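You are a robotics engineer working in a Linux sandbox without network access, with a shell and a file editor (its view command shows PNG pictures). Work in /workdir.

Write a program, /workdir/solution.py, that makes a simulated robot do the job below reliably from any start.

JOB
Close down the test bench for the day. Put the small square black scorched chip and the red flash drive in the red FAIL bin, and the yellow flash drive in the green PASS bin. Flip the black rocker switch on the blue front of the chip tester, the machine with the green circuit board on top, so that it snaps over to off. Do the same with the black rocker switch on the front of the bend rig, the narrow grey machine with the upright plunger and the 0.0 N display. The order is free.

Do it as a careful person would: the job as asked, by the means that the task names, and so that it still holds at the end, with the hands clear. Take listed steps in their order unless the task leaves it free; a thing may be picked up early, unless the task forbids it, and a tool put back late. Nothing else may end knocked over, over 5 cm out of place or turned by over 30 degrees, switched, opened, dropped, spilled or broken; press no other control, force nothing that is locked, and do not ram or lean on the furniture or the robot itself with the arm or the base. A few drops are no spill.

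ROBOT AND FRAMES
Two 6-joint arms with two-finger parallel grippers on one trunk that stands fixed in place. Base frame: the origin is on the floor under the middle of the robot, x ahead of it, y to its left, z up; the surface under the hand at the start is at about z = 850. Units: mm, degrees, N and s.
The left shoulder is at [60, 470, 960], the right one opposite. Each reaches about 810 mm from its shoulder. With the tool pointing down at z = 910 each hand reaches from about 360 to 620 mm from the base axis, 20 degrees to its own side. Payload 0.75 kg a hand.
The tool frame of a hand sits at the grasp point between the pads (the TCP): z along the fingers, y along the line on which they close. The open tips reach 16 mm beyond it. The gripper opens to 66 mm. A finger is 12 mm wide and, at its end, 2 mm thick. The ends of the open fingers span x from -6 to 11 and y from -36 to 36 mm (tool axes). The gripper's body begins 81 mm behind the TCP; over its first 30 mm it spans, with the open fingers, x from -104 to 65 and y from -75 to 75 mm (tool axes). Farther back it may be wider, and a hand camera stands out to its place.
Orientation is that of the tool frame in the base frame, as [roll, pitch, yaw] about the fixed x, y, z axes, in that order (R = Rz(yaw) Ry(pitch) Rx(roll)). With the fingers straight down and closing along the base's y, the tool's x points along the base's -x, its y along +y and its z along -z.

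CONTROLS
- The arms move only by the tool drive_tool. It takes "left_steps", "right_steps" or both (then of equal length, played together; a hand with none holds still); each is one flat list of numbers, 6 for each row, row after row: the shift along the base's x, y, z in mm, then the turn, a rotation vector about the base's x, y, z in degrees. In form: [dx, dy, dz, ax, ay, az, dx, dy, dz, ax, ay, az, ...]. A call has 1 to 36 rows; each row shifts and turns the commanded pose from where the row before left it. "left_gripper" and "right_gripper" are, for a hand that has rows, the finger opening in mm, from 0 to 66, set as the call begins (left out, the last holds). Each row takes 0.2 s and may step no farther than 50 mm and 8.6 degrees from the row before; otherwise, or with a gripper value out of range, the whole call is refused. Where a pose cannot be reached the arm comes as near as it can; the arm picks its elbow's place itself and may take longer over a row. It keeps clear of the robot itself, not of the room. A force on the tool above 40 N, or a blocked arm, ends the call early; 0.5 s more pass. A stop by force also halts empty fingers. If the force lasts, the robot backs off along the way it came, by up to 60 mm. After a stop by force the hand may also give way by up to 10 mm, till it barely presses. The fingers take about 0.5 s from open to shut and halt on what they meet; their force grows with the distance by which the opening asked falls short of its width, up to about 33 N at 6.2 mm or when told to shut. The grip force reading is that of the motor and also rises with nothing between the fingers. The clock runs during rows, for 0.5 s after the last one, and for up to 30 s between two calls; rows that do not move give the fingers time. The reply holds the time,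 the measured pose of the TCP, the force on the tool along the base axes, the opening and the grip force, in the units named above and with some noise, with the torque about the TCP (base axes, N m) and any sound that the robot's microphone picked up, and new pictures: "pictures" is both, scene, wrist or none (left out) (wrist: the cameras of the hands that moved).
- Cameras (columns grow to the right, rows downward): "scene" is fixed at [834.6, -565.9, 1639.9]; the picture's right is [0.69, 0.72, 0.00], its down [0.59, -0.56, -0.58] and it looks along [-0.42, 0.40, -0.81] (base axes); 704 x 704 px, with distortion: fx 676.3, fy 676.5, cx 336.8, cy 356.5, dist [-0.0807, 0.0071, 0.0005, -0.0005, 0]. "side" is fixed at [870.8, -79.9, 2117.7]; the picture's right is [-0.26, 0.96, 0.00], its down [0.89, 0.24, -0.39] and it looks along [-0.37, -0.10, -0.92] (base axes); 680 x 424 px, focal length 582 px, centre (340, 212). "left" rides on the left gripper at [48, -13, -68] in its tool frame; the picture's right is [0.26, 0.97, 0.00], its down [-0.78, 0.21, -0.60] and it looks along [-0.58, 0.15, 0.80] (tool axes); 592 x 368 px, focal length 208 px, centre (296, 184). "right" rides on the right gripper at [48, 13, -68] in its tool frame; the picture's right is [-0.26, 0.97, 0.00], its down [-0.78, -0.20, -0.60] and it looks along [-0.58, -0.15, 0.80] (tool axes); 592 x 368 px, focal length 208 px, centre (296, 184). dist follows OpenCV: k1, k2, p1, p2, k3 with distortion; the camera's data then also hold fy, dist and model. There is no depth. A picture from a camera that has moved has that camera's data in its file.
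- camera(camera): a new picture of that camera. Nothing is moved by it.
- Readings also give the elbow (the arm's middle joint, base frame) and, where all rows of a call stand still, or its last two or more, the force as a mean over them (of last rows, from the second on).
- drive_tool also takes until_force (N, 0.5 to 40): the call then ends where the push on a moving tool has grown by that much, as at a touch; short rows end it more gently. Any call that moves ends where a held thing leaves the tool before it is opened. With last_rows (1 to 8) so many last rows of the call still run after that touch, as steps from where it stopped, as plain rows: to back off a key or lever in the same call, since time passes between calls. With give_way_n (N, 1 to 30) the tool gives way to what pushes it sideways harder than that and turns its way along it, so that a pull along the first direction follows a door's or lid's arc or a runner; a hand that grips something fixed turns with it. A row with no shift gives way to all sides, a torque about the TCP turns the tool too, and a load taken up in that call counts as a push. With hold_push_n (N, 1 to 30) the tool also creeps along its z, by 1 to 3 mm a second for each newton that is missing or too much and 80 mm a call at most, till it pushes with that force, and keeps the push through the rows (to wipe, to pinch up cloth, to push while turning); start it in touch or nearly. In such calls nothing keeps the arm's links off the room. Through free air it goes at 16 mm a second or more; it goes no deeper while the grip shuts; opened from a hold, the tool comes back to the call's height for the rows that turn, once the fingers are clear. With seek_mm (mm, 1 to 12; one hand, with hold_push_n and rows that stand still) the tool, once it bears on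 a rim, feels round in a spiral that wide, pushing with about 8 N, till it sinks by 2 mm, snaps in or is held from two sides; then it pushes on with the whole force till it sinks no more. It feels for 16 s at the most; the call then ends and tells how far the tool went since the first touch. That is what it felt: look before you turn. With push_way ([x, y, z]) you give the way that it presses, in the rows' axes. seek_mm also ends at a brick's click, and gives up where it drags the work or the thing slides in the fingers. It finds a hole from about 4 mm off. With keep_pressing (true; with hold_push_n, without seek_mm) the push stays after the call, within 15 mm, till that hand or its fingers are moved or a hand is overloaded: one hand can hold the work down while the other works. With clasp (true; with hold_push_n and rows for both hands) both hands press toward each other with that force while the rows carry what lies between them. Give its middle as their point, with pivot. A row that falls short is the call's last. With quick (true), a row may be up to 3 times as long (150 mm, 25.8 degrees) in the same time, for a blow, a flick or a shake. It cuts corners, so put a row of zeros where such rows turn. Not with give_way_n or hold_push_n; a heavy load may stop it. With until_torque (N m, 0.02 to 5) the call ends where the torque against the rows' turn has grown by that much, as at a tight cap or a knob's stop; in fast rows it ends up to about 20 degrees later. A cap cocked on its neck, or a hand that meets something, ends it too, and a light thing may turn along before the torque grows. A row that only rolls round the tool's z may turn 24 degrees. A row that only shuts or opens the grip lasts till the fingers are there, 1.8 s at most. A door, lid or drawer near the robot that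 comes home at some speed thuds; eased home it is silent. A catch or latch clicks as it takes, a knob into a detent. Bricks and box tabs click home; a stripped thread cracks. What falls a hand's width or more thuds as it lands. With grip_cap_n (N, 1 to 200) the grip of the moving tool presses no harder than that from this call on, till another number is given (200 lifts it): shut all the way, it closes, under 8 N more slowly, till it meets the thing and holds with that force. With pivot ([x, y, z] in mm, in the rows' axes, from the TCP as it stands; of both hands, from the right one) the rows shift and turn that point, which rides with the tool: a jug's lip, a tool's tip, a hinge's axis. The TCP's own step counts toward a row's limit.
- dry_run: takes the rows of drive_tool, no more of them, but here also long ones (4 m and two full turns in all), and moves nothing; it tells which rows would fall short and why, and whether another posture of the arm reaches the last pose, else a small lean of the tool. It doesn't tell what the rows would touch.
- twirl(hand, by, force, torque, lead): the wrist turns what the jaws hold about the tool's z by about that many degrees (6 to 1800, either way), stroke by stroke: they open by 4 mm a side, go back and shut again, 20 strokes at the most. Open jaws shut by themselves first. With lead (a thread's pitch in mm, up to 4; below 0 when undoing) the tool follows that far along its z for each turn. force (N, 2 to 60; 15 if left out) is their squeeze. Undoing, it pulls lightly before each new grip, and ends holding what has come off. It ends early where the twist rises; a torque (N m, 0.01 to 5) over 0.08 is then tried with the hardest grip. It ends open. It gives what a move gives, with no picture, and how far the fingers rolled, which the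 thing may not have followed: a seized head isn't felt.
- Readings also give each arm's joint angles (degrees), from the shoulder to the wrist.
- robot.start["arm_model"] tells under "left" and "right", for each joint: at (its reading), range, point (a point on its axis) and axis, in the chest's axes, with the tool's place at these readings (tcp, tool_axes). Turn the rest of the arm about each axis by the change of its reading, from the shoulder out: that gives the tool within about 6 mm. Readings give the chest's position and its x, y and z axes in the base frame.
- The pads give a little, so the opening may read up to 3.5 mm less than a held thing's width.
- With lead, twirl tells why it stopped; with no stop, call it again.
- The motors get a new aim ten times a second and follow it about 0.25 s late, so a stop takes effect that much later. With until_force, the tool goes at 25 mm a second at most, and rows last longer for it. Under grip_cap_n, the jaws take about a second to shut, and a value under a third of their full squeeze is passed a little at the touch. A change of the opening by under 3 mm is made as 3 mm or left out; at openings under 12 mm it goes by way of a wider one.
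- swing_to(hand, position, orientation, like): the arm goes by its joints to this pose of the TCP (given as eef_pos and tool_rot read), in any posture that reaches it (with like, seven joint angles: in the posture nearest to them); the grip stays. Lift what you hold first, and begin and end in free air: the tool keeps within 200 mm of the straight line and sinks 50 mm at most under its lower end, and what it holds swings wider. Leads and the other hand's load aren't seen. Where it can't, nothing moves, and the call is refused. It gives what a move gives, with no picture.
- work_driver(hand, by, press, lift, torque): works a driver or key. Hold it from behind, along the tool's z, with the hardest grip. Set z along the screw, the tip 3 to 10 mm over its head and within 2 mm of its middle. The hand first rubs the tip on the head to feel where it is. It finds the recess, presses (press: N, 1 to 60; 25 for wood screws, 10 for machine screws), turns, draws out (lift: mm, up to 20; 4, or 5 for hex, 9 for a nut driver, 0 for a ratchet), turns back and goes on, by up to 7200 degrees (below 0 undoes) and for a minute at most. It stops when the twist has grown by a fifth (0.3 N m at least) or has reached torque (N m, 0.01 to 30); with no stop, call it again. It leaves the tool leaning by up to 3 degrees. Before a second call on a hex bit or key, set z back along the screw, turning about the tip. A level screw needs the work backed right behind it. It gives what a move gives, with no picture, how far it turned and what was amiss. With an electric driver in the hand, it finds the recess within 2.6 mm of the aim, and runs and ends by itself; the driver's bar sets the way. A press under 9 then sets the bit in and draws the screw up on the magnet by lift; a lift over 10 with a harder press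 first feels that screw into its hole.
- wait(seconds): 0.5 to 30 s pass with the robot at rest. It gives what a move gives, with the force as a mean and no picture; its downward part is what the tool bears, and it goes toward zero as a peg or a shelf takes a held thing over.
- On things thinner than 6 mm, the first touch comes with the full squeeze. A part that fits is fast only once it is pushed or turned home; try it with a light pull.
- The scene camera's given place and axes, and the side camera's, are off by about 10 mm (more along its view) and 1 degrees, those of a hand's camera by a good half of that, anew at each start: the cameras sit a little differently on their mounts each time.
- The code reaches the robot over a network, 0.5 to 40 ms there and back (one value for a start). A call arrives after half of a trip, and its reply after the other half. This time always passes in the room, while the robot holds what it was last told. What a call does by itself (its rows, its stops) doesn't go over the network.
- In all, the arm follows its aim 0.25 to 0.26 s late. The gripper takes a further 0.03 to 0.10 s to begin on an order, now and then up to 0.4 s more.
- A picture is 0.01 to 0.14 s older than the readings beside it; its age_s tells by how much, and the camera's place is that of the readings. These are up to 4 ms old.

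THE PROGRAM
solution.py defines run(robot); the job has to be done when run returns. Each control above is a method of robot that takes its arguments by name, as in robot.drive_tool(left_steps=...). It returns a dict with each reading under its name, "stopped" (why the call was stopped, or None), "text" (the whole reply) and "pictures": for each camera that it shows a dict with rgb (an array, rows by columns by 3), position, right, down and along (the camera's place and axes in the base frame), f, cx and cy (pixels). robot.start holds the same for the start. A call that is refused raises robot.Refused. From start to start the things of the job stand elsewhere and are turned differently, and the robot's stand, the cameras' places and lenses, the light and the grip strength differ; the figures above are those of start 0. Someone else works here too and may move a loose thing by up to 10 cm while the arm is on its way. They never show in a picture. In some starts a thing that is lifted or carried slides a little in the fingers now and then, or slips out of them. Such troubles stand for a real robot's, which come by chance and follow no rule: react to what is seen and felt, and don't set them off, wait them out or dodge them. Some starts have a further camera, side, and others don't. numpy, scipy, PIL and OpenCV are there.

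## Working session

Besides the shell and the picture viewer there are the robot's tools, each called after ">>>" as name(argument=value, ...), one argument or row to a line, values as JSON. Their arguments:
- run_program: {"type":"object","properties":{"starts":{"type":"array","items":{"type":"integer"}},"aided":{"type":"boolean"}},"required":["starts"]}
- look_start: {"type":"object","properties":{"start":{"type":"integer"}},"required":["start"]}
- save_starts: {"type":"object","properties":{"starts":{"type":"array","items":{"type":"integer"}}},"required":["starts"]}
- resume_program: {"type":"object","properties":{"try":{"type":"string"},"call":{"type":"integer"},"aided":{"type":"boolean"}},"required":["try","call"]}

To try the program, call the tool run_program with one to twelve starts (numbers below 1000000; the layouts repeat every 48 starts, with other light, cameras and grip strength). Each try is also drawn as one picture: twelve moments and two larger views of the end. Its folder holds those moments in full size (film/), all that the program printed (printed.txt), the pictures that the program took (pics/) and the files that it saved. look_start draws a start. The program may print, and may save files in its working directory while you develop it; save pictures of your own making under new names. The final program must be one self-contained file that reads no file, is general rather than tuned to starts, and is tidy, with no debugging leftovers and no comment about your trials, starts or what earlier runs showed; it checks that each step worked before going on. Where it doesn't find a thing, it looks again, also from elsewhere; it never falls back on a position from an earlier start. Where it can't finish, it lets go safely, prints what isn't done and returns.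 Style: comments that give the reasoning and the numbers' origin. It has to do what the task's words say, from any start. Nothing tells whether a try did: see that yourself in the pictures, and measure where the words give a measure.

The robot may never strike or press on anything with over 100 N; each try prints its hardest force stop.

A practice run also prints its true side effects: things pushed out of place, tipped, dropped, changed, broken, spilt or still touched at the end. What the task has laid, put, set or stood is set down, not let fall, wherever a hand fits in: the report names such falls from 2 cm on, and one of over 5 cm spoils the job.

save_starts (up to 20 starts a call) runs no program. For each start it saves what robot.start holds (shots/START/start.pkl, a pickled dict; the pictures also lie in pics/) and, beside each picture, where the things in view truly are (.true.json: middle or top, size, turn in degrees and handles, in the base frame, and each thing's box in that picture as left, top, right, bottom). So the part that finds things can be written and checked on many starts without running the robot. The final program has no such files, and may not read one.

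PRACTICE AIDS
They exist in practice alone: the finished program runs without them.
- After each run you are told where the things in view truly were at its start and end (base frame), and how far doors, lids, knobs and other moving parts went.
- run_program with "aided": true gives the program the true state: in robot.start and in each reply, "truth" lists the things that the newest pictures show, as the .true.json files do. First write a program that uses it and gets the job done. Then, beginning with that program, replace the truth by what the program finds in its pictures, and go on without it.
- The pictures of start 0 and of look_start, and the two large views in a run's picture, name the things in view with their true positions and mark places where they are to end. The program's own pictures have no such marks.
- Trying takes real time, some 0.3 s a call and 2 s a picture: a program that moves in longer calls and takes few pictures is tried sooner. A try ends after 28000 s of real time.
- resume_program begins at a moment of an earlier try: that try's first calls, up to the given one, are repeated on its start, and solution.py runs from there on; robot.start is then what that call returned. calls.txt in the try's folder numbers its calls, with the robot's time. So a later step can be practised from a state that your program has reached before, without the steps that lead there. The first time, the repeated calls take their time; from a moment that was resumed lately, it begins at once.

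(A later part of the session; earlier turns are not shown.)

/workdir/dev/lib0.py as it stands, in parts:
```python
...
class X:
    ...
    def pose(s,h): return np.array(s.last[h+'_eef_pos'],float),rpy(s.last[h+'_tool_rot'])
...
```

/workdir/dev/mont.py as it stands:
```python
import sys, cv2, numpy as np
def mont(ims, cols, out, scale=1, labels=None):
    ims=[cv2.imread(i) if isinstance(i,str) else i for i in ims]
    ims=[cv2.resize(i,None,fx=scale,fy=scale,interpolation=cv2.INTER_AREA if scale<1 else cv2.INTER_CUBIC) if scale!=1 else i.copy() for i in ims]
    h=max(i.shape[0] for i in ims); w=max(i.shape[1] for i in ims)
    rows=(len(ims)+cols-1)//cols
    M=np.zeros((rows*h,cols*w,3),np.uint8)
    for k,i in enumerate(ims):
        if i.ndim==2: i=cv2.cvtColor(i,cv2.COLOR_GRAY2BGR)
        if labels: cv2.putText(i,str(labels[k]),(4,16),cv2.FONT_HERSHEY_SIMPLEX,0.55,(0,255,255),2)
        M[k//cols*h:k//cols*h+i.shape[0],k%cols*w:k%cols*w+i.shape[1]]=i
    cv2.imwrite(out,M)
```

View /workdir/v/z.png

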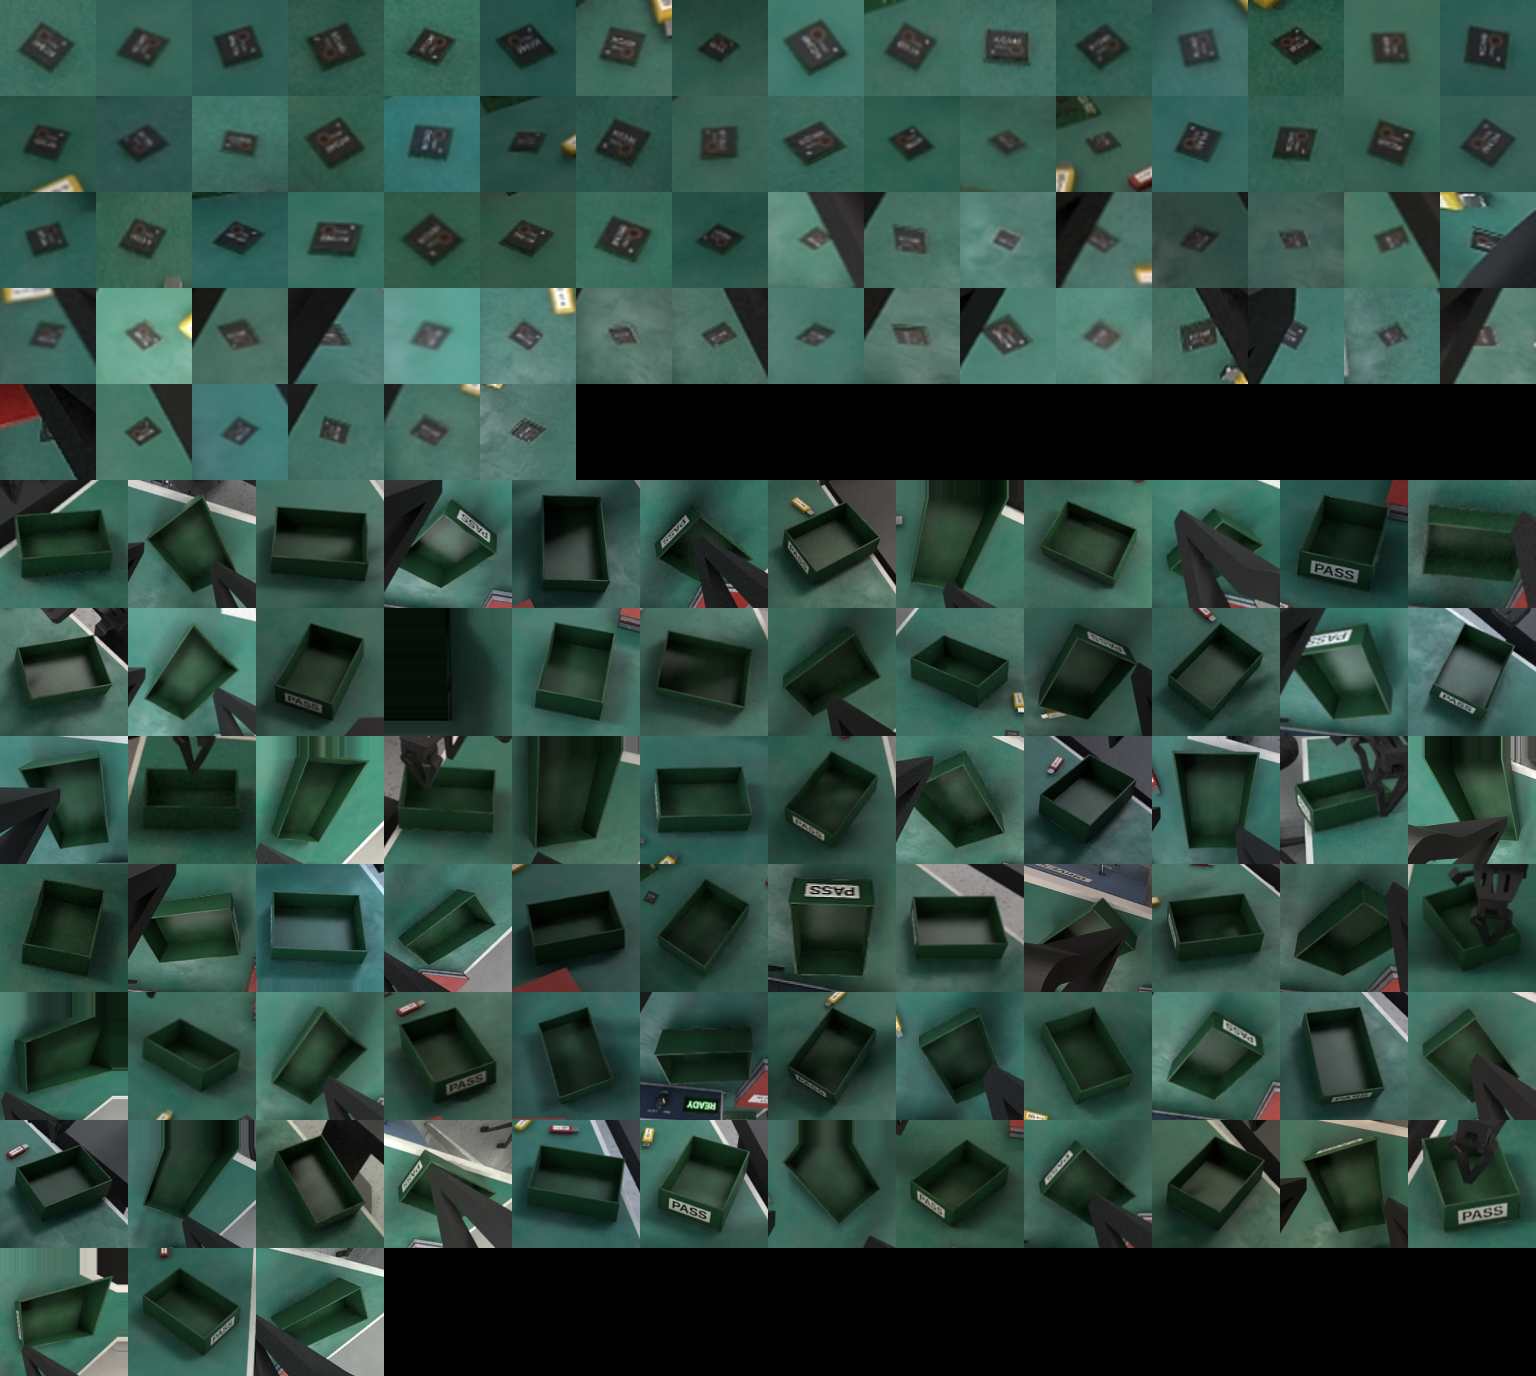

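```bash
mkdir -p /workdir/parts; cd /workdir/parts; cat > p1_core.py <<'E'
"""Close down the test bench: sort a chip and two flash drives into bins, switch two machines off.

The arms' readings are some degrees off, so each arm first calibrates itself from a few pictures
of the bench and of its own fingers. After that, every thing is looked at again from close by,
right before the hand touches it, and again afterwards to check the result.
Units are mm, degrees and N. A pose is a pair (position, rotation matrix) in the base frame.
"""
from dataclasses import dataclass, replace
from itertools import combinations, product

import cv2
import numpy as np
from scipy.optimize import least_squares
from scipy.spatial.transform import Rotation

BENCH = 850.0  # height of the bench top, as given with the job
UP = np.array([0.0, 0.0, 1.0])


# ---------------------------------------------------------------- geometry

def turn(vector):
    """Rotation matrix of a rotation vector in degrees."""
    return Rotation.from_rotvec(vector, degrees=True).as_matrix()


def turn_between(start, end):
    """Rotation vector, about the base axes, that takes one orientation to another."""
    return Rotation.from_matrix(end @ start.T).as_rotvec(degrees=True)


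def rot_z(angle):
    c, s = np.cos(np.radians(angle)), np.sin(np.radians(angle))
    return np.array([[c, -s, 0], [s, c, 0], [0, 0, 1]])


def rot_y(angle):
    c, s = np.cos(np.radians(angle)), np.sin(np.radians(angle))
    return np.array([[c, 0, s], [0, 1, 0], [-s, 0, c]])


def bearing(vector):
    return np.degrees(np.arctan2(vector[1], vector[0]))


def tool_turn(yaw, lean=0.0, toward=None):
    """Fingers down, the camera looking out along `yaw`, the tips swung by `lean` to `toward`."""
    toward = yaw if toward is None else toward
    return rot_z(toward) @ rot_y(-lean) @ rot_z(yaw - toward) @ rot_y(180)


def given_camera(picture):
    """The camera pose that comes with a picture; its axes are rounded, so square them up."""
    u, _, v = np.linalg.svd(np.array([picture[k] for k in ("right", "down", "along")], float).T)
    return np.array(picture["position"], float), u @ v


def pixels(points, camera, lens):
    """Array coordinates of points in a picture; what lies behind the lens lands far outside."""
    local = (points - camera[0]) @ camera[1]
    depth = np.maximum(local[..., 2], 1e-3)
    x, y = local[..., 0] / depth, local[..., 1] / depth
    if lens.get("dist") is not None:
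        k1, k2, p1, p2, k3 = lens["dist"]
        r = np.minimum(x * x + y * y, 1.5)  # the polynomial folds back far outside the picture
        gain = 1 + r * (k1 + r * (k2 + r * k3))
        x, y = (x * gain + 2 * p1 * x * y + p2 * (r + 2 * x * x),
                y * gain + p1 * (r + 2 * y * y) + 2 * p2 * x * y)
    uv = np.stack([lens["f"] * x + lens["cx"], lens.get("fy", lens["f"]) * y + lens["cy"]], -1)
    return np.clip(uv - 0.5, -3e3, 3e3)


def lookup(image, uv):
    """Bilinear values at a 2-D array of array coordinates; zero outside the image."""
    return cv2.remap(image, uv.astype(np.float32), None, cv2.INTER_LINEAR)


def level_grid(low, high, step, z):
    """Points of a level rectangle: rows run along x, columns along y."""
    x, y = np.meshgrid(np.arange(low[0], high[0], step), np.arange(low[1], high[1], step),
                       indexing="ij")
    return np.dstack([x, y, np.full_like(x, z)])


def ramp(value, low, high):
    return np.clip((value - low) / (high - low), 0, 1).astype(np.float32)


def blur(image, sigma):
    return cv2.GaussianBlur(image, (0, 0), sigma)


# ---------------------------------------------------------------- the arm's build

# Link lengths from robot.start["arm_model"]. Joints here: waist, shoulder, elbow, forearm roll,
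# wrist pitch, wrist roll, all zero with the arm pointing straight up.
SHOULDER = {"left": np.array([60.0, 470.0, 960.0]), "right": np.array([60.0, -470.0, 960.0])}
JOINT_SIGN = {"left": np.array([-1, 1, 1, -1, 1, -1]), "right": np.ones(6)}
UPPER_ARM = np.array([59.55, 0.0, 300.0])
FOREARM = 300.0
HAND = 199.7
UPPER_LENGTH = np.linalg.norm(UPPER_ARM)
STRETCHED = UPPER_LENGTH + FOREARM  # shoulder to wrist with a straight elbow
OPEN = 66.0

# A finger in the tool frame, y counted outward from its pad, measured in the hand cameras'
# pictures. Its three straight outline edges (inner, tip, outer) each run with the finger on the
# same side; the hull also takes in the wide root.
TIP = np.array([2.5, 0.0, 16.0])
FINGER_EDGES = np.array([[[-3.9, 0.45, 14.9], [-26.0, 6.4, -46.1]],
                         [[7.2, 0.35, 16.2], [-2.4, 0.25, 16.0]],
                         [[15.8, 22.3, -31.1], [6.2, 2.45, 14.9]]])
FINGER_HULL = np.array([[-3, 0, 16], [8, 0, 16], [7, 3, 16], [-27, 6, -48], [22, 4, -40],
                        [29, 7, -49], [16, 23, -31], [27, 34, -49], [0, 36, -55], [25, 20, -60]])


def forward(side, q):
    R = rot_z(q[0]) @ rot_y(q[1])
    elbow = SHOULDER[side] + R @ UPPER_ARM
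    R = R @ rot_y(q[2])
    wrist = elbow + FOREARM * R[:, 2]
    R = R @ rot_z(q[3]) @ rot_y(q[4]) @ rot_z(q[5])
    return wrist + HAND * R[:, 2], R


def stretch(side, pose):
    """How far the wrist is from the shoulder."""
    return np.linalg.norm(pose[0] - HAND * pose[1][:, 2] - SHOULDER[side])


def inverse(side, pose):
    """Joints for a pose, elbow up and forearm not flipped; a straight arm where it is too far."""
    w = pose[0] - HAND * pose[1][:, 2] - SHOULDER[side]
    d = min(np.linalg.norm(w), STRETCHED - 1e-3)
    crank = np.degrees(np.arctan2(UPPER_ARM[0], UPPER_ARM[2]))
    lift = np.arccos((UPPER_LENGTH ** 2 + d * d - FOREARM ** 2) / (2 * UPPER_LENGTH * d))
    bend = np.arccos((d * d - UPPER_LENGTH ** 2 - FOREARM ** 2) / (2 * UPPER_LENGTH * FOREARM))
    waist = bearing(w)
    shoulder = np.degrees(np.arctan2(np.hypot(w[0], w[1]), w[2]) - lift) - crank
    elbow = np.degrees(bend) + crank
    M = (rot_z(waist) @ rot_y(shoulder + elbow)).T @ pose[1]
    roll = (bearing(M[:, 2]) + 90) % 180 - 90
    M = rot_z(roll).T @ M
    pitch = np.degrees(np.arctan2(M[0, 2], M[2, 2]))
    return np.array([waist, shoulder, elbow, roll, pitch, bearing((rot_y(pitch).T @ M)[:, 0])])


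def on_fingers(points, opening):
    """Points of one finger, placed on both fingers of a gripper with this opening."""
    points = points + [0, opening / 2, 0]
    return np.array([points * [1, -1, 1], points])


@dataclass
class Reading:
    """What one reply says about one arm."""
    side: str
    joints: np.ndarray
    pose: tuple
    opening: float
    picture: dict

    @classmethod
    def of(cls, side, reply):
        joints = np.delete(reply[side + "_joint angles"], 2) * JOINT_SIGN[side]  # third is a dummy
        R = Rotation.from_euler("xyz", reply[side + "_tool_rot"], degrees=True).as_matrix()
        return cls(side, joints, (np.array(reply[side + "_eef_pos"], float), R),
                   reply[side + "_grip_width"], (reply.get("pictures") or {}).get(side))

    def true_pose(self, joint_error):
        """The read pose, which is finer than the read joints, moved by the joints' errors."""
        p0, R0 = forward(self.side, self.joints)
        p1, R1 = forward(self.side, self.joints + joint_error)
        return self.pose[0] + p1 - p0, R1 @ R0.T @ self.pose[1]


def mounted(tool, mount):
    """Pose of a camera that sits at `mount` in the frame of the tool."""
    return tool[0] + tool[1] @ mount[0], tool[1] @ mount[1]


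def nudged(pose, change):
    return pose[0] + change[:3], turn(change[3:]) @ pose[1]


# ---------------------------------------------------------------- pictures

class View:
    """A picture, the pose of its camera, and which of its pixels the fingers leave free."""

    def __init__(self, picture, camera=None, free=None):
        self.lens = picture
        self.rgb = np.asarray(picture["rgb"], np.float32)
        self.camera = camera or given_camera(picture)
        self.free = np.ones(self.rgb.shape[:2], np.float32) if free is None else free
        self.classes = None

    def sample(self, image, points):
        """Values of `image` at a grid of points, and whether the picture shows each point."""
        uv = pixels(points, self.camera, self.lens)
        return lookup(image, uv), lookup(self.free, uv) > 0.99

    def grain(self, points):
        """Length on a level surface that one pixel covers there."""
        ray = points - self.camera[0]
        return (ray ** 2).sum(-1) / np.maximum(-ray[..., 2], 1) / self.lens["f"]


def hand_view(reading, joint_error, mount, margin=4):
    """View through a hand camera, with the fingers and `margin` pixels round them masked."""
    free = np.ones(reading.picture["rgb"].shape[:2], np.uint8)
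    for finger in on_fingers(FINGER_HULL, reading.opening):
        outline = cv2.convexHull(pixels(finger, mount, reading.picture).round().astype(np.int32))
        cv2.fillConvexPoly(free, outline, 0)
        cv2.polylines(free, [outline], True, 0, 2 * margin)
    camera = mounted(reading.true_pose(joint_error), mount)
    return View(reading.picture, camera, free.astype(np.float32))
E
cat > p2_calib.py <<'E'


# ---------------------------------------------------------------- self-calibration

def fit_mount(readings, mount):
    """Where the camera truly sits on the hand, from the outline of the fingers.

    All readings have one opening, so the fingers stay dark in every picture while the room
    behind them changes: a bright percentile of the stack leaves a clean silhouette.
    """
    lens, opening = readings[0].picture, readings[0].opening
    green = np.percentile([r.picture["rgb"][..., 1] for r in readings], 75, axis=0)
    light = blur(np.log(green + 20).astype(np.float32), 0.7)
    spans = [np.linspace(0.06, 1, 14), np.linspace(0.25, 0.75, 4), np.linspace(0.08, 1, 10)]

    def edge_points(ahead):
        points = [a + (s + ahead) * (b - a) for (a, b), span in zip(FINGER_EDGES, spans)
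                  for s in span]
        return on_fingers(np.array(points), opening).reshape(-1, 3)

    points = edge_points(0)
    way = pixels(edge_points(0.01), mount, lens) - pixels(points, mount, lens)
    outward = way[:, ::-1] * [-1, 1] / np.linalg.norm(way, axis=1)[:, None]
    outward[:len(points) // 2] *= -1  # the mirrored finger

    # The mount is off by about 5 mm: try every shift within three times that.
    shifts = np.array(list(product(np.arange(-15, 15.1, 1.25), repeat=3)))
    uv = pixels(points - shifts[:, None], mount, lens)
    soft = blur(light, 1.3)
    inner, outer = lookup(soft, uv - 3 * outward), lookup(soft, uv + 3 * outward)
    rise = np.where((inner > 0) & (outer > 0), np.clip(outer - inner, -0.4, 0.4), 0)
    change = np.r_[shifts[rise.mean(1).argmax()], 0, 0, 0]

    for reach in (6, 4, 3):
        uv = pixels(points, nudged(mount, change), lens)
        across = np.arange(-reach, reach + 0.1, 0.25)
        line = uv[:, None] + across[:, None] * outward[:, None]
        inner = lookup(light, line - 0.75 * outward[:, None])
        outer = lookup(light, line + 0.75 * outward[:, None])
        rise = np.where((inner > 0) & (outer > 0), outer - inner, 0)
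        edge, good = line[np.arange(len(uv)), rise.argmax(1)], rise.max(1) > 0.12

        def misfit(x):
            off = ((pixels(points, nudged(mount, x), lens) - edge) * outward).sum(1)
            return np.r_[off[good] / 0.5, x / [6, 6, 6, 0.4, 0.4, 0.4]]

        change = least_squares(misfit, change, loss="cauchy").x
    fitting = np.sum(np.abs(misfit(change)[:-6]) < 2)
    return nudged(mount, change) if fitting > 0.6 * len(points) else None


PRINT_LEVEL = BENCH + 2.3  # the flat boards and modules that give the bench its texture


def match_bench(views, centre, reach):
    """Pairs of camera rays, (view a, view b, ray in a, ray in b), to one spot on the bench.

    Each picture is unwarped onto the bench at 1 mm a pixel; a patch of one is then found again
    in another within `reach` mm, whatever the two camera poses were.
    """
    half = 16
    grid = level_grid(centre - [260, 380], centre + [200, 380], 1.0, PRINT_LEVEL)
    maps = []
    for view in views:
        image, shown = view.sample(view.rgb, grid)
        usable = (shown & (view.grain(grid) < 3.5)).astype(np.uint8)
        usable = cv2.erode(usable, np.ones((2 * half + 1,) * 2), borderValue=0)
        maps.append((blur(image, 1.0), usable))

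    def rays(view, cells):
        points = grid[0, 0] + np.c_[cells, np.zeros(len(cells))]
        return (points - view.camera[0]) @ view.camera[1]

    matches = []
    for a, b in combinations(range(len(views)), 2):
        (first, usable_a), (second, usable_b) = maps[a], maps[b]
        corners = cv2.goodFeaturesToTrack(first.mean(2), 50, 0.01, 14, blockSize=9,
                                          mask=usable_a & usable_b)
        pairs = []
        for col, row in [] if corners is None else corners[:, 0].astype(int):
            patch = first[row - half:row + half + 1, col - half:col + half + 1]
            top, left = max(row - half - reach, 0), max(col - half - reach, 0)
            window = second[top:row + half + reach + 1, left:col + half + reach + 1]
            score = cv2.matchTemplate(window, patch, cv2.TM_CCOEFF_NORMED)
            i, j = np.unravel_index(score.argmax(), score.shape)
            if score[i, j] > 0.8 and 0 < i < score.shape[0] - 1 and 0 < j < score.shape[1] - 1:
                fine = [0.5 * (lo - hi) / min(lo - 2 * mid + hi, -1e-6)  # top of a parabola
                        for lo, mid, hi in (score[i - 1:i + 2, j], score[i, j - 1:j + 2])]
                pairs.append([row, col, top + half + i + fine[0], left + half + j + fine[1]])
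        if len(pairs) < 6:
            continue
        # Tall things and the boards' repeating pattern do not follow one common warp.
        pairs = np.array(pairs)
        warp, agree = cv2.estimateAffine2D(pairs[:, :2].copy(), pairs[:, 2:].copy(),
                                           ransacReprojThreshold=2.5)
        if warp is not None and agree.sum() >= 6:
            pairs = pairs[agree[:, 0] > 0]
            matches.append((a, b, rays(views[a], pairs[:, :2]), rays(views[b], pairs[:, 2:])))
    return matches


def fit_joint_errors(readings, mount, centre):
    """Constant errors of the six joints that make all pictures of the bench agree.

    Returns them with the number of matched spots that fit. The job puts the errors at a few
    degrees, mostly in the light wrist; each picture may also be off by a little play of its own.
    """
    spread = np.r_[1, 1, 1.5, 3, 2.5, 2.5, np.tile([0.7] * 3 + [0.15] * 3, len(readings))]
    x, fitting = np.zeros(len(spread)), 0
    for reach in (40, 8):
        matches = match_bench([hand_view(r, x[:6], mount) for r in readings], centre, reach)
        if not matches:
            break

        def misfit(x):
            cameras = [nudged(mounted(r.true_pose(x[:6]), mount), play)
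                       for r, play in zip(readings, x[6:].reshape(-1, 6))]
            gaps = []
            for a, b, *pair in matches:
                spots = []
                for (origin, R), rays in zip((cameras[a], cameras[b]), pair):
                    rays = rays @ R.T
                    spots.append(origin + rays * (PRINT_LEVEL - origin[2]) / rays[:, 2:])
                gaps.append((spots[0] - spots[1])[:, :2].ravel() / 0.7)
            return np.r_[np.concatenate(gaps), x / spread]

        for loss in ("soft_l1", "cauchy"):
            fit = least_squares(misfit, x, loss=loss, x_scale=spread, max_nfev=25)
            x = fit.x
        fitting = int(np.sum(np.abs(fit.fun[:-len(x)]) < 1.5)) // 2
    return x[:6], fitting
E
cd ../dev; cat > ld.py <<'E'
import glob,pickle,json,time
exec(''.join(open(f).read() for f in sorted(glob.glob('/workdir/parts/p*.py'))))
from mont import mont
np.set_printoptions(precision=2,suppress=True,linewidth=200)
def nominal_mount(r):
    c=given_camera(r.picture); return r.pose[1].T@(c[0]-r.pose[0]),r.pose[1].T@c[1]
E
cat > t_cal.py <<'E'
from ld import *
for run,h in(('004_start1','right'),('004_start3','left'),('004_start3','right'),('004_start13','left')):
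    L=pickle.load(open(f'../runs/{run}/log.pkl','rb')); T={t['name']:t for t in L[0][2]['truth']}
    S=pickle.load(open(f'../runs/{run}/sfm_{h}.pkl','rb')); Rs=[Reading.of(h,v['o']) for v in S]
    c=np.array(T['scorched chip']['centre'][:2])+[0,-80]
    for sel in(slice(0,6),slice(6,12),slice(12,18),slice(0,20)):
        t0=time.time(); m0=nominal_mount(Rs[0]); m=fit_mount(Rs[sel],m0); e,n=fit_joint_errors(Rs[sel],m,c)
        d=np.array([np.r_[(k:=mounted(r.true_pose(e),m))[0]-v['t'],turn_between(v['R'],k[1])] for r,v in zip(Rs,S) if v['n']>30])
        print(run,h,'mount',m[0]-m0[0],'e',e,n,'dz %.1f tilt'%d[:,2].mean(),d[:,3:5].mean(0),abs(d[:,3:5]).max(),'%.1fs'%(time.time()-t0))
E
python3 t_cal.py
```

```text
004_start1 right mount [-2.53  4.   -3.  ] e [-0.12 -0.05  0.56 -2.62  1.09  1.23] 203 dz 6.3 tilt [0.24 1.04] 1.5139039129116338 3.8s
004_start1 right mount [-2.71  4.22 -2.8 ] e [-0.1  -0.02  0.29 -2.52  1.32  1.21] 311 dz 7.3 tilt [0.27 1.11] 1.5590536801984674 4.8s
004_start1 right mount [-2.76  4.16 -2.78] e [-0.13 -0.02  0.25 -2.4   1.32  0.9 ] 188 dz 7.5 tilt [0.4  1.13] 1.6207908310966925 3.6s
004_start1 right mount [-2.61  4.16 -2.73] e [ 0.03  0.17  0.25 -2.51  1.29  1.14] 3239 dz 6.0 tilt [0.28 1.17] 1.624131940392558 59.7s
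004_start3 left mount [-4.2   3.82 -2.56] e [-0.06  0.37 -0.74 -3.3  -0.11 -1.79] 67 dz 9.3 tilt [0.6  1.88] 2.288808711630213 2.4s
004_start3 left mount [-4.24  4.02 -2.57] e [ 0.07  0.34 -0.18 -2.87 -1.08 -1.48] 126 dz 6.4 tilt [0.5  1.19] 1.5600844734493367 2.3s
004_start3 left mount [-4.15  4.35 -2.57] e [ 0.09  0.47 -0.32 -2.48 -1.23 -1.9 ] 97 dz 5.8 tilt [0.49 0.79] 1.13831055501075 2.3s
004_start3 left mount [-4.23  4.13 -2.54] e [-0.11  0.41  0.18 -3.04 -1.23 -1.84] 1340 dz 4.0 tilt [0.52 1.56] 1.9263489908809979 28.4s
004_start3 right mount [ 2.4   1.05 -2.82] e [-0.19 -0.42  1.5  -2.3  -1.1   0.12] 152 dz 1.2 tilt [0.02 0.81] 1.3222603128179475 2.8s
004_start3 right mount [ 2.39  1.16 -2.98] e [ 0.11 -0.06  0.54 -2.24 -0.45  0.11] 200 dz 3.4 tilt [-0.02  0.92] 1.4435015205809019 2.4s
004_start3 right mount [ 2.36  1.15 -2.83] e [ 0.04  0.15  0.64 -2.04 -0.48 -0.26] 217 dz 0.9 tilt [-0.17  1.17] 1.6709568543335163 2.5s
004_start3 right mount [ 2.42  1.01 -2.9 ] e [-0.61  0.07  0.87 -2.04 -1.    0.01] 2405 dz 0.5 tilt [0.2  0.98] 1.5054285289987706 48.7s
004_start13 left mount [-3.79  1.6  -5.39] e [-0.1   0.32 -0.16 -2.55  0.19  1.76] 128 dz 6.2 tilt [0.1  0.92] 1.9968200411501411 2.4s
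004_start13 left mount [-3.83  1.67 -5.36] e [-0.04  0.6  -0.51 -2.62  0.47  2.19] 209 dz 5.8 tilt [0.2  1.09] 2.235208170986612 2.3s
004_start13 left mount [-3.9   1.72 -5.41] e [-0.13  0.04  0.16 -2.42  0.1   1.62] 191 dz 6.6 tilt [0.15 0.91] 2.0134917533790326 2.7s
004_start13 left mount [-3.86  1.54 -5.33] e [-0.59  0.27 -0.06 -2.71 -0.09  2.02] 1901 dz 6.0 tilt [-0.05  0.77] 1.8379532383086556 45.8s
```

```bash
cd /workdir/parts; cat > p3_see.py <<'E'


# ---------------------------------------------------------------- finding loose things

@dataclass(frozen=True)
class Kind:
    """A box-shaped thing: its colour class and its outer size, measured in the pictures."""
    name: str
    colour: str
    length: float
    width: float
    height: float


CHIP = Kind("scorched chip", "grey", 25.0, 25.0, 3.0)  # the black package on its 27 mm carrier
RED_DRIVE = Kind("red flash drive", "red", 46.0, 19.0, 9.0)  # the body, without the plug
YELLOW_DRIVE = Kind("yellow flash drive", "yellow", 46.0, 19.0, 9.0)
FAIL_BIN = Kind("FAIL bin", "red", 160.0, 110.0, 50.0)
PASS_BIN = Kind("PASS bin", "leaf", 160.0, 110.0, 50.0)
BINS = (FAIL_BIN, PASS_BIN)
MAT_COLOUR = np.array([60.0, 115.0, 98.0], np.float32)  # the bench mat under white light
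WORK_AREA = (np.array([170.0, -850.0]), np.array([820.0, 850.0]))  # all that the arms can reach


@dataclass
class Found:
    kind: Kind
    place: np.ndarray  # middle of its footprint, x and y
    yaw: float  # direction of its length
    score: float  # 1 for a whole, sharp outline
    shown: float  # share of the outline that the picture shows


def colour_classes(view):
    """Maps from 0 to 1 of how red, yellow, bin-green, grey and mat-like each pixel is.

    The mat fills much of every picture, so it serves as the white balance.
    """
    if view.classes is None:
        rgb = blur(view.rgb, 0.7)
        colours, shown = view.sample(rgb, level_grid(*WORK_AREA, 8.0, BENCH))
        r, g, b = colours[shown].T
        teal = colours[shown][(g > 1.25 * r) & (b > 0.7 * g) & (b < 1.12 * g) & (g > 30)]
        mat = np.median(teal, axis=0) if len(teal) > 50 else MAT_COLOUR
        # Glare greys the mat, which is no colour cast: take over only part of the red ratio.
        gain = MAT_COLOUR / mat
        gain[0] = np.sqrt(gain[0] * gain[1] * gain[1] / gain[2])
        r, g, b = (rgb * gain).transpose(2, 0, 1)
        bright = np.maximum(np.maximum(r, g), b) + 8  # 8 levels keep noise down in the dark
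        vivid = (bright - 8 - np.minimum(np.minimum(r, g), b)) / bright
        green = (g - r) / bright
        blueness = (b - r) / np.maximum(g - r, 4)  # 0.7 on the mat, whatever the glare
        around = cv2.medianBlur((cv2.resize(vivid, None, fx=0.25, fy=0.25) * 255).astype(np.uint8),
                                41)
        around = cv2.resize(around, vivid.shape[::-1]).astype(np.float32) / 255
        view.classes = {
            "red": ramp((r - g) / bright, 0.12, 0.35) * ramp((g - b) / bright, 0.25, 0.12),
            "yellow": ramp((g - b) / bright, 0.12, 0.35) * ramp(r / (g + 1), 0.85, 1.0),
            "leaf": ramp(green, 0.04, 0.12) * ramp(blueness, 0.58, 0.33),
            "grey": ramp(vivid / (around + 0.02), 0.75, 0.4),
            "mat": ramp(green, 0.08, 0.2) * ramp(np.abs(blueness - 0.7), 0.3, 0.15),
        }
    return view.classes


def box_kernel(length, width, yaw, step, size):
    """Soft-edged mask of a turned rectangle, on a square grid of `size` cells."""
    x, y = np.meshgrid(*[(np.arange(size) - size // 2) * step] * 2, indexing="ij")
    c, s = np.cos(np.radians(yaw)), np.sin(np.radians(yaw))
    outside = np.maximum(np.abs(c * x + s * y) - length / 2, np.abs(c * y - s * x) - width / 2)
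    return ramp(outside, step / 2, -step / 2)


def search_box(view, kind, low, high, floor, step, yaws, band):
    """Best place and yaw for a box, by the contrast in its class across its outline.

    Unwarped at the level of its foot, a box smears away from the camera, and at the level of
    its top toward it; what both have in common is its exact footprint.
    """
    size = 2 * int((np.hypot(kind.length, kind.width) / 2 + 1.5 * band) / step) + 1
    rim = size // 2
    classes = colour_classes(view)
    layers = []
    for z in (floor, floor + kind.height):
        grid = level_grid(low - rim * step, high + (rim + 1) * step, step, z)
        layer, shown = view.sample(classes[kind.colour], grid)
        shown &= view.grain(grid) < kind.width / 4
        if kind in (RED_DRIVE, YELLOW_DRIVE):  # fill in the white label, 13 mm wide
            n = int(16 / step) | 1
            disc = cv2.getStructuringElement(cv2.MORPH_ELLIPSE, (n, n))
            layer = cv2.morphologyEx(layer * shown, cv2.MORPH_CLOSE, disc)
        layers.append(np.where(shown, layer, np.nan))
    footprint = np.fmin(*layers)
    known = (np.isfinite(layers[0] + layers[1]) | (footprint < 0.3)).astype(np.float32)
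    footprint = np.where(known, footprint, 0.5).astype(np.float32)
    mat = view.sample(classes["mat"], level_grid(low - rim * step, high + (rim + 1) * step, step,
                                                 floor))[0]
    best = None
    for yaw in yaws:
        box, core, halo = (box_kernel(kind.length + 2 * d, kind.width + 2 * d, yaw, step, size)
                           for d in (0, -band, band))
        inside, ring = (box - core) / np.sum(box - core), (halo - box) / np.sum(halo - box)
        score = cv2.matchTemplate(footprint, inside - ring, cv2.TM_CCORR)
        i, j = np.unravel_index(score.argmax(), score.shape)
        if best is None or score[i, j] > best.score:
            shown = np.sum(known[i:i + size, j:j + size] * (inside + ring)) / 2
            best = Found(kind, low + step * np.array([i, j]), yaw, score[i, j], shown)
    return best


def find_thing(view, kind, near=None, radius=0.0, floor=BENCH):
    """The best fit for a thing in one view, within `radius` of `near` or anywhere in reach."""
    low, high = WORK_AREA if near is None else (near - radius, near + radius)
    step = kind.width / (22 if kind in BINS else 11)
    period = 90 if kind.length == kind.width else 180
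    coarse = search_box(view, kind, low, high, floor, step, np.arange(0, period, 10.0),
                        max(kind.width / 7, 5))
    return search_box(view, kind, coarse.place - 2 * step, coarse.place + 2 * step, floor,
                      step / 4, coarse.yaw + np.arange(-8, 8.1, 2.0), max(kind.width / 14, 3.5))
E
cd ../dev; cat > t_see.py <<'E'
from ld import *
import sys
def truth_of(T,kind):
    if kind==CHIP: c=[t for t in T if t['name']=='scorched chip']
    elif kind in BINS: c=[t for t in T if t['name']==kind.name.lower()]
    else: c=[t for t in T if t['name']=='flash drive']
    return c
def err(f,T):
    best=None
    for t in truth_of(T,f.kind):
        c=np.array(t['centre'][:2]); per=90 if f.kind==CHIP else 180
        if t['name']=='flash drive': c=c-6*rot_z(t['yaw'])[:2,0]
        e=np.r_[f.place-c,(f.yaw-t['yaw']+per/2)%per-per/2]
        if best is None or np.hypot(*e[:2])<np.hypot(*best[:2]): best=e
    return best
KINDS=(CHIP,RED_DRIVE,YELLOW_DRIVE,FAIL_BIN,PASS_BIN)
if __name__=='__main__':
  for run,h in(('004_start1','right'),('004_start13','left')):
    L=pickle.load(open(f'../runs/{run}/log.pkl','rb')); T=L[0][2]['truth']
    S=[v for v in pickle.load(open(f'../runs/{run}/sfm_{h}.pkl','rb'))]; Rs=[Reading.of(h,v['o']) for v in S]
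    c=np.array(truth_of(T,CHIP)[0]['centre'][:2])+[0,-80]
    m=fit_mount(Rs[:8],nominal_mount(Rs[0])); e,n=fit_joint_errors(Rs[:8],m,c)
    for mode in('new','sfm'):
        E={k:[] for k in KINDS}
        for r,s in zip(Rs,S):
            if s['n']<30: continue
            v=hand_view(r,e,m)
            if mode=='sfm': v.camera=(s['t'],s['R'])
            for k in KINDS:
                f=find_thing(v,k); d=err(f,T)
                if f.score>.5 and f.shown>.8 and np.hypot(*d[:2])<40: E[k].append(np.r_[d,f.score])
        for k in KINDS:
            if E[k]: print(run,mode,k.name,len(E[k]),np.mean(E[k],0),np.std(E[k],0))
E
time python3 t_see.py
```

```text
004_start1 new scorched chip 8 [-3.19 -9.4  -1.25  0.68] [0.75 1.17 0.97 0.08]
004_start1 new red flash drive 9 [-3.16 -8.2  -1.78  0.63] [0.81 2.01 0.63 0.11]
004_start1 new yellow flash drive 5 [-2.99 -4.87 -1.    0.81] [0.89 1.66 0.   0.03]
004_start1 new FAIL bin 2 [-4.5  -8.25 89.    0.52] [1.25 0.   0.   0.  ]
004_start1 sfm scorched chip 9 [-2.03  0.23  1.78  0.67] [0.39 0.38 0.63 0.09]
004_start1 sfm red flash drive 5 [ 0.44 -2.33  0.8   0.64] [0.72 1.51 0.98 0.07]
004_start1 sfm yellow flash drive 5 [ 3.84 -3.74  1.4   0.75] [0.21 1.33 0.8  0.07]
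004_start13 new scorched chip 7 [  0.45 -11.    -1.71   0.64] [0.95 1.08 0.7  0.04]
004_start13 new red flash drive 3 [-1.24 -6.6  -1.33  0.62] [0.54 2.47 0.94 0.07]
004_start13 new yellow flash drive 3 [  2.89 -11.41  -2.     0.63] [0.41 0.35 0.   0.11]
004_start13 sfm scorched chip 7 [-3.36 -1.91  0.29  0.62] [0.68 0.4  1.28 0.05]
004_start13 sfm red flash drive 2 [ 2.36 -4.23  2.    0.52] [0.43 1.51 2.   0.01]
004_start13 sfm yellow flash drive 3 [-2.87 -4.78  2.    0.59] [0.2  0.2  0.   0.11]
real	0m53.613s
user	0m56.874s
sys	0m2.641s
```

```bash
cd /workdir/dev
cat > t_fix.py <<'E'
from t_see import *
from multiprocessing import Pool
cv2.setNumThreads(1)
def one(s):
    o=pickle.load(open(f'../shots/{s}/start.pkl','rb')); out=[]
    for c in('scene','side'):
        T=json.load(open(f'../shots/{s}/pics/000_{c}.true.json'))['things']; v=View(o['pictures'][c])
        for k in KINDS:
            f=find_thing(v,k); out.append((s,c,k.name,err(f,T),f.score,f.shown,f.place))
    return out
if __name__=='__main__':
    R=sum(Pool(2).map(one,range(40)),[])
    for k in KINDS:
        r=[x for x in R if x[2]==k.name]; ok=[x for x in r if x[3] is not None and np.hypot(*x[3][:2])<60 and abs(x[3][2])<25]
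        print(k.name,len(ok),'score pct',np.percentile([x[4] for x in ok],[0,10,50,90]),'err max',np.abs([x[3] for x in ok]).max(0))
        print('   bad:',' '.join(f'{x[0]}{x[1][:2]}:{x[4]:.2f}@{x[6].astype(int).tolist()}' for x in r if not any(x is y for y in ok)))
E
time python3 t_fix.py
```

```text
scorched chip 15 score pct [0.39 0.49 0.56 0.59] err max [35.   15.41  4.  ]
   bad: 1sc:0.55@[510, -694] 1si:0.58@[537, -673] 3sc:0.60@[699, 183] 3si:0.53@[481, -347] 4sc:0.56@[495, -319] 4si:0.57@[495, -315] 5sc:0.48@[720, 281] 5si:0.60@[545, -312] 6si:0.51@[750, 59] 7sc:0.56@[757, -81] 7si:0.50@[595, -619] 8si:0.56@[541, -586] 9si:0.55@[533, -52] 10si:0.55@[540, -71] 11sc:0.56@[599, -675] 11si:0.61@[592, -650] 12si:0.60@[595, -676] 13sc:0.61@[581, -52] 13si:0.54@[573, -31] 14sc:0.62@[546, 15] 14si:0.56@[708, 591] 15sc:0.64@[735, -24] 15si:0.56@[595, -615] 16sc:0.63@[780, -48] 16si:0.62@[766, -40] 17sc:0.54@[542, -646] 17si:0.63@[713, -42] 18sc:0.61@[501, -688] 18si:0.60@[487, -693] 19si:0.58@[611, -618] 20sc:0.62@[435, 211] 20si:0.54@[558, 27] 21sc:0.49@[541, -563] 21si:0.62@[482, -590] 22si:0.54@[733, 226] 23sc:0.53@[580, -755] 23si:0.54@[588, -747] 24sc:0.53@[514, -518] 25sc:0.54@[695, 563] 25si:0.53@[546, -31] 26sc:0.59@[579, -9] 26si:0.57@[702, 575] 27sc:0.46@[467, -681] 28sc:0.69@[746, -82] 28si:0.59@[531, -599] 29sc:0.63@[695, 532] 29si:0.54@[704, 569] 30sc:0.60@[540, -507] 30si:0.58@[772, 26] 31si:0.54@[495, -286] 32sc:0.53@[506, -551] 33sc:0.51@[548, -574] 33si:0.50@[515, -604] 34sc:0.55@[722, -110] 34si:0.58@[740, -49] 35sc:0.58@[729, 489] 35si:0.63@[722, 540] 36sc:0.57@[680, 596] 36si:0.54@[555, -31] 37sc:0.47@[556, -622] 37si:0.56@[557, -603] 38sc:0.62@[488, -356] 38si:0.58@[790, -229] 39sc:0.57@[744, 589] 39si:0.51@[754, 588]
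red flash drive 13 score pct [0.43 0.49 0.59 0.68] err max [16.64 19.73  2.  ]
   bad: 0sc:0.44@[775, 53] 0si:0.43@[417, -319] 1sc:0.47@[613, 52] 1si:0.42@[791, 199] 2sc:0.50@[557, 704] 2si:0.41@[432, 37] 3sc:0.40@[214, -325] 3si:0.40@[718, 542] 4si:0.47@[712, 587] 5sc:0.48@[820, 386] 5si:0.41@[327, -48] 6si:0.43@[696, 387] 7sc:0.49@[711, 134] 7si:0.41@[534, 134] 8si:0.44@[269, -448] 9si:0.42@[744, 847] 10sc:0.48@[758, 775] 10si:0.42@[404, 9] 11sc:0.44@[809, -140] 12sc:0.41@[800, -139] 12si:0.43@[684, 238] 13sc:0.44@[333, 94] 13si:0.39@[533, 834] 14sc:0.42@[792, 708] 14si:0.38@[439, 55] 15sc:0.41@[714, 298] 15si:0.39@[325, -530] 16sc:0.51@[816, 157] 17sc:0.42@[772, -150] 17si:0.44@[413, -481] 18sc:0.42@[430, -495] 18si:0.47@[252, -608] 19sc:0.42@[806, 75] 19si:0.46@[564, 134] 20sc:0.54@[499, 185] 20si:0.36@[500, 161] 21sc:0.51@[739, 108] 22sc:0.44@[408, 1] 22si:0.40@[395, -17] 23sc:0.44@[662, 21] 23si:0.41@[815, 137] 24sc:0.44@[800, -90] 25sc:0.39@[809, 657] 25si:0.39@[287, 106] 26sc:0.51@[759, 757] 26si:0.40@[505, 214] 27sc:0.43@[768, -282] 27si:0.41@[733, 51] 28si:0.43@[773, 269] 29sc:0.39@[805, 496] 29si:0.39@[823, 610] 31sc:0.37@[804, 199] 31si:0.44@[251, -210] 32sc:0.42@[795, -123] 32si:0.40@[758, 310] 33sc:0.39@[429, -416] 33si:0.42@[813, 267] 34sc:0.54@[360, -404] 34si:0.45@[479, -375] 35sc:0.41@[446, 171] 35si:0.42@[494, 93] 36si:0.40@[516, 728] 37sc:0.44@[802, -134] 37si:0.41@[553, 162] 38si:0.45@[334, -168] 39sc:0.49@[696, 804] 39si:0.38@[372, 4]
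yellow flash drive 78 score pct [0.27 0.44 0.6  0.73] err max [34.52 49.48  4.  ]
   bad: 16sc:0.55@[738, -754] 21sc:0.64@[299, 569]Traceback (most recent call last):
  File "/workdir/dev/t_fix.py", line 15, in <module>
    print(k.name,len(ok),'score pct',np.percentile([x[4] for x in ok],[0,10,50,90]),'err max',np.abs([x[3] for x in ok]).max(0))
                                     ~~~~~~~~~~~~~^^^^^^^^^^^^^^^^^^^^^^^^^^^^^^^^^
    return _quantile_unchecked(
        a, q, axis, out, overwrite_input, method, keepdims, weights)
    return _ureduce(a,
                    func=_quantile_ureduce_func,
    ...<5 lines>...
                    overwrite_input=overwrite_input,
                    method=method)
    r = func(a, **kwargs)
    result = _quantile(arr,
                       quantiles=q,
    ...<2 lines>...
                       out=out,
                       weights=wgt)
    slices_having_nans = np.isnan(arr[-1, ...])
                                  ~~~^^^^^^^^^
IndexError: index -1 is out of bounds for axis 0 with size 0

real	0m33.267s
user	0m58.929s
sys	0m5.618s
```

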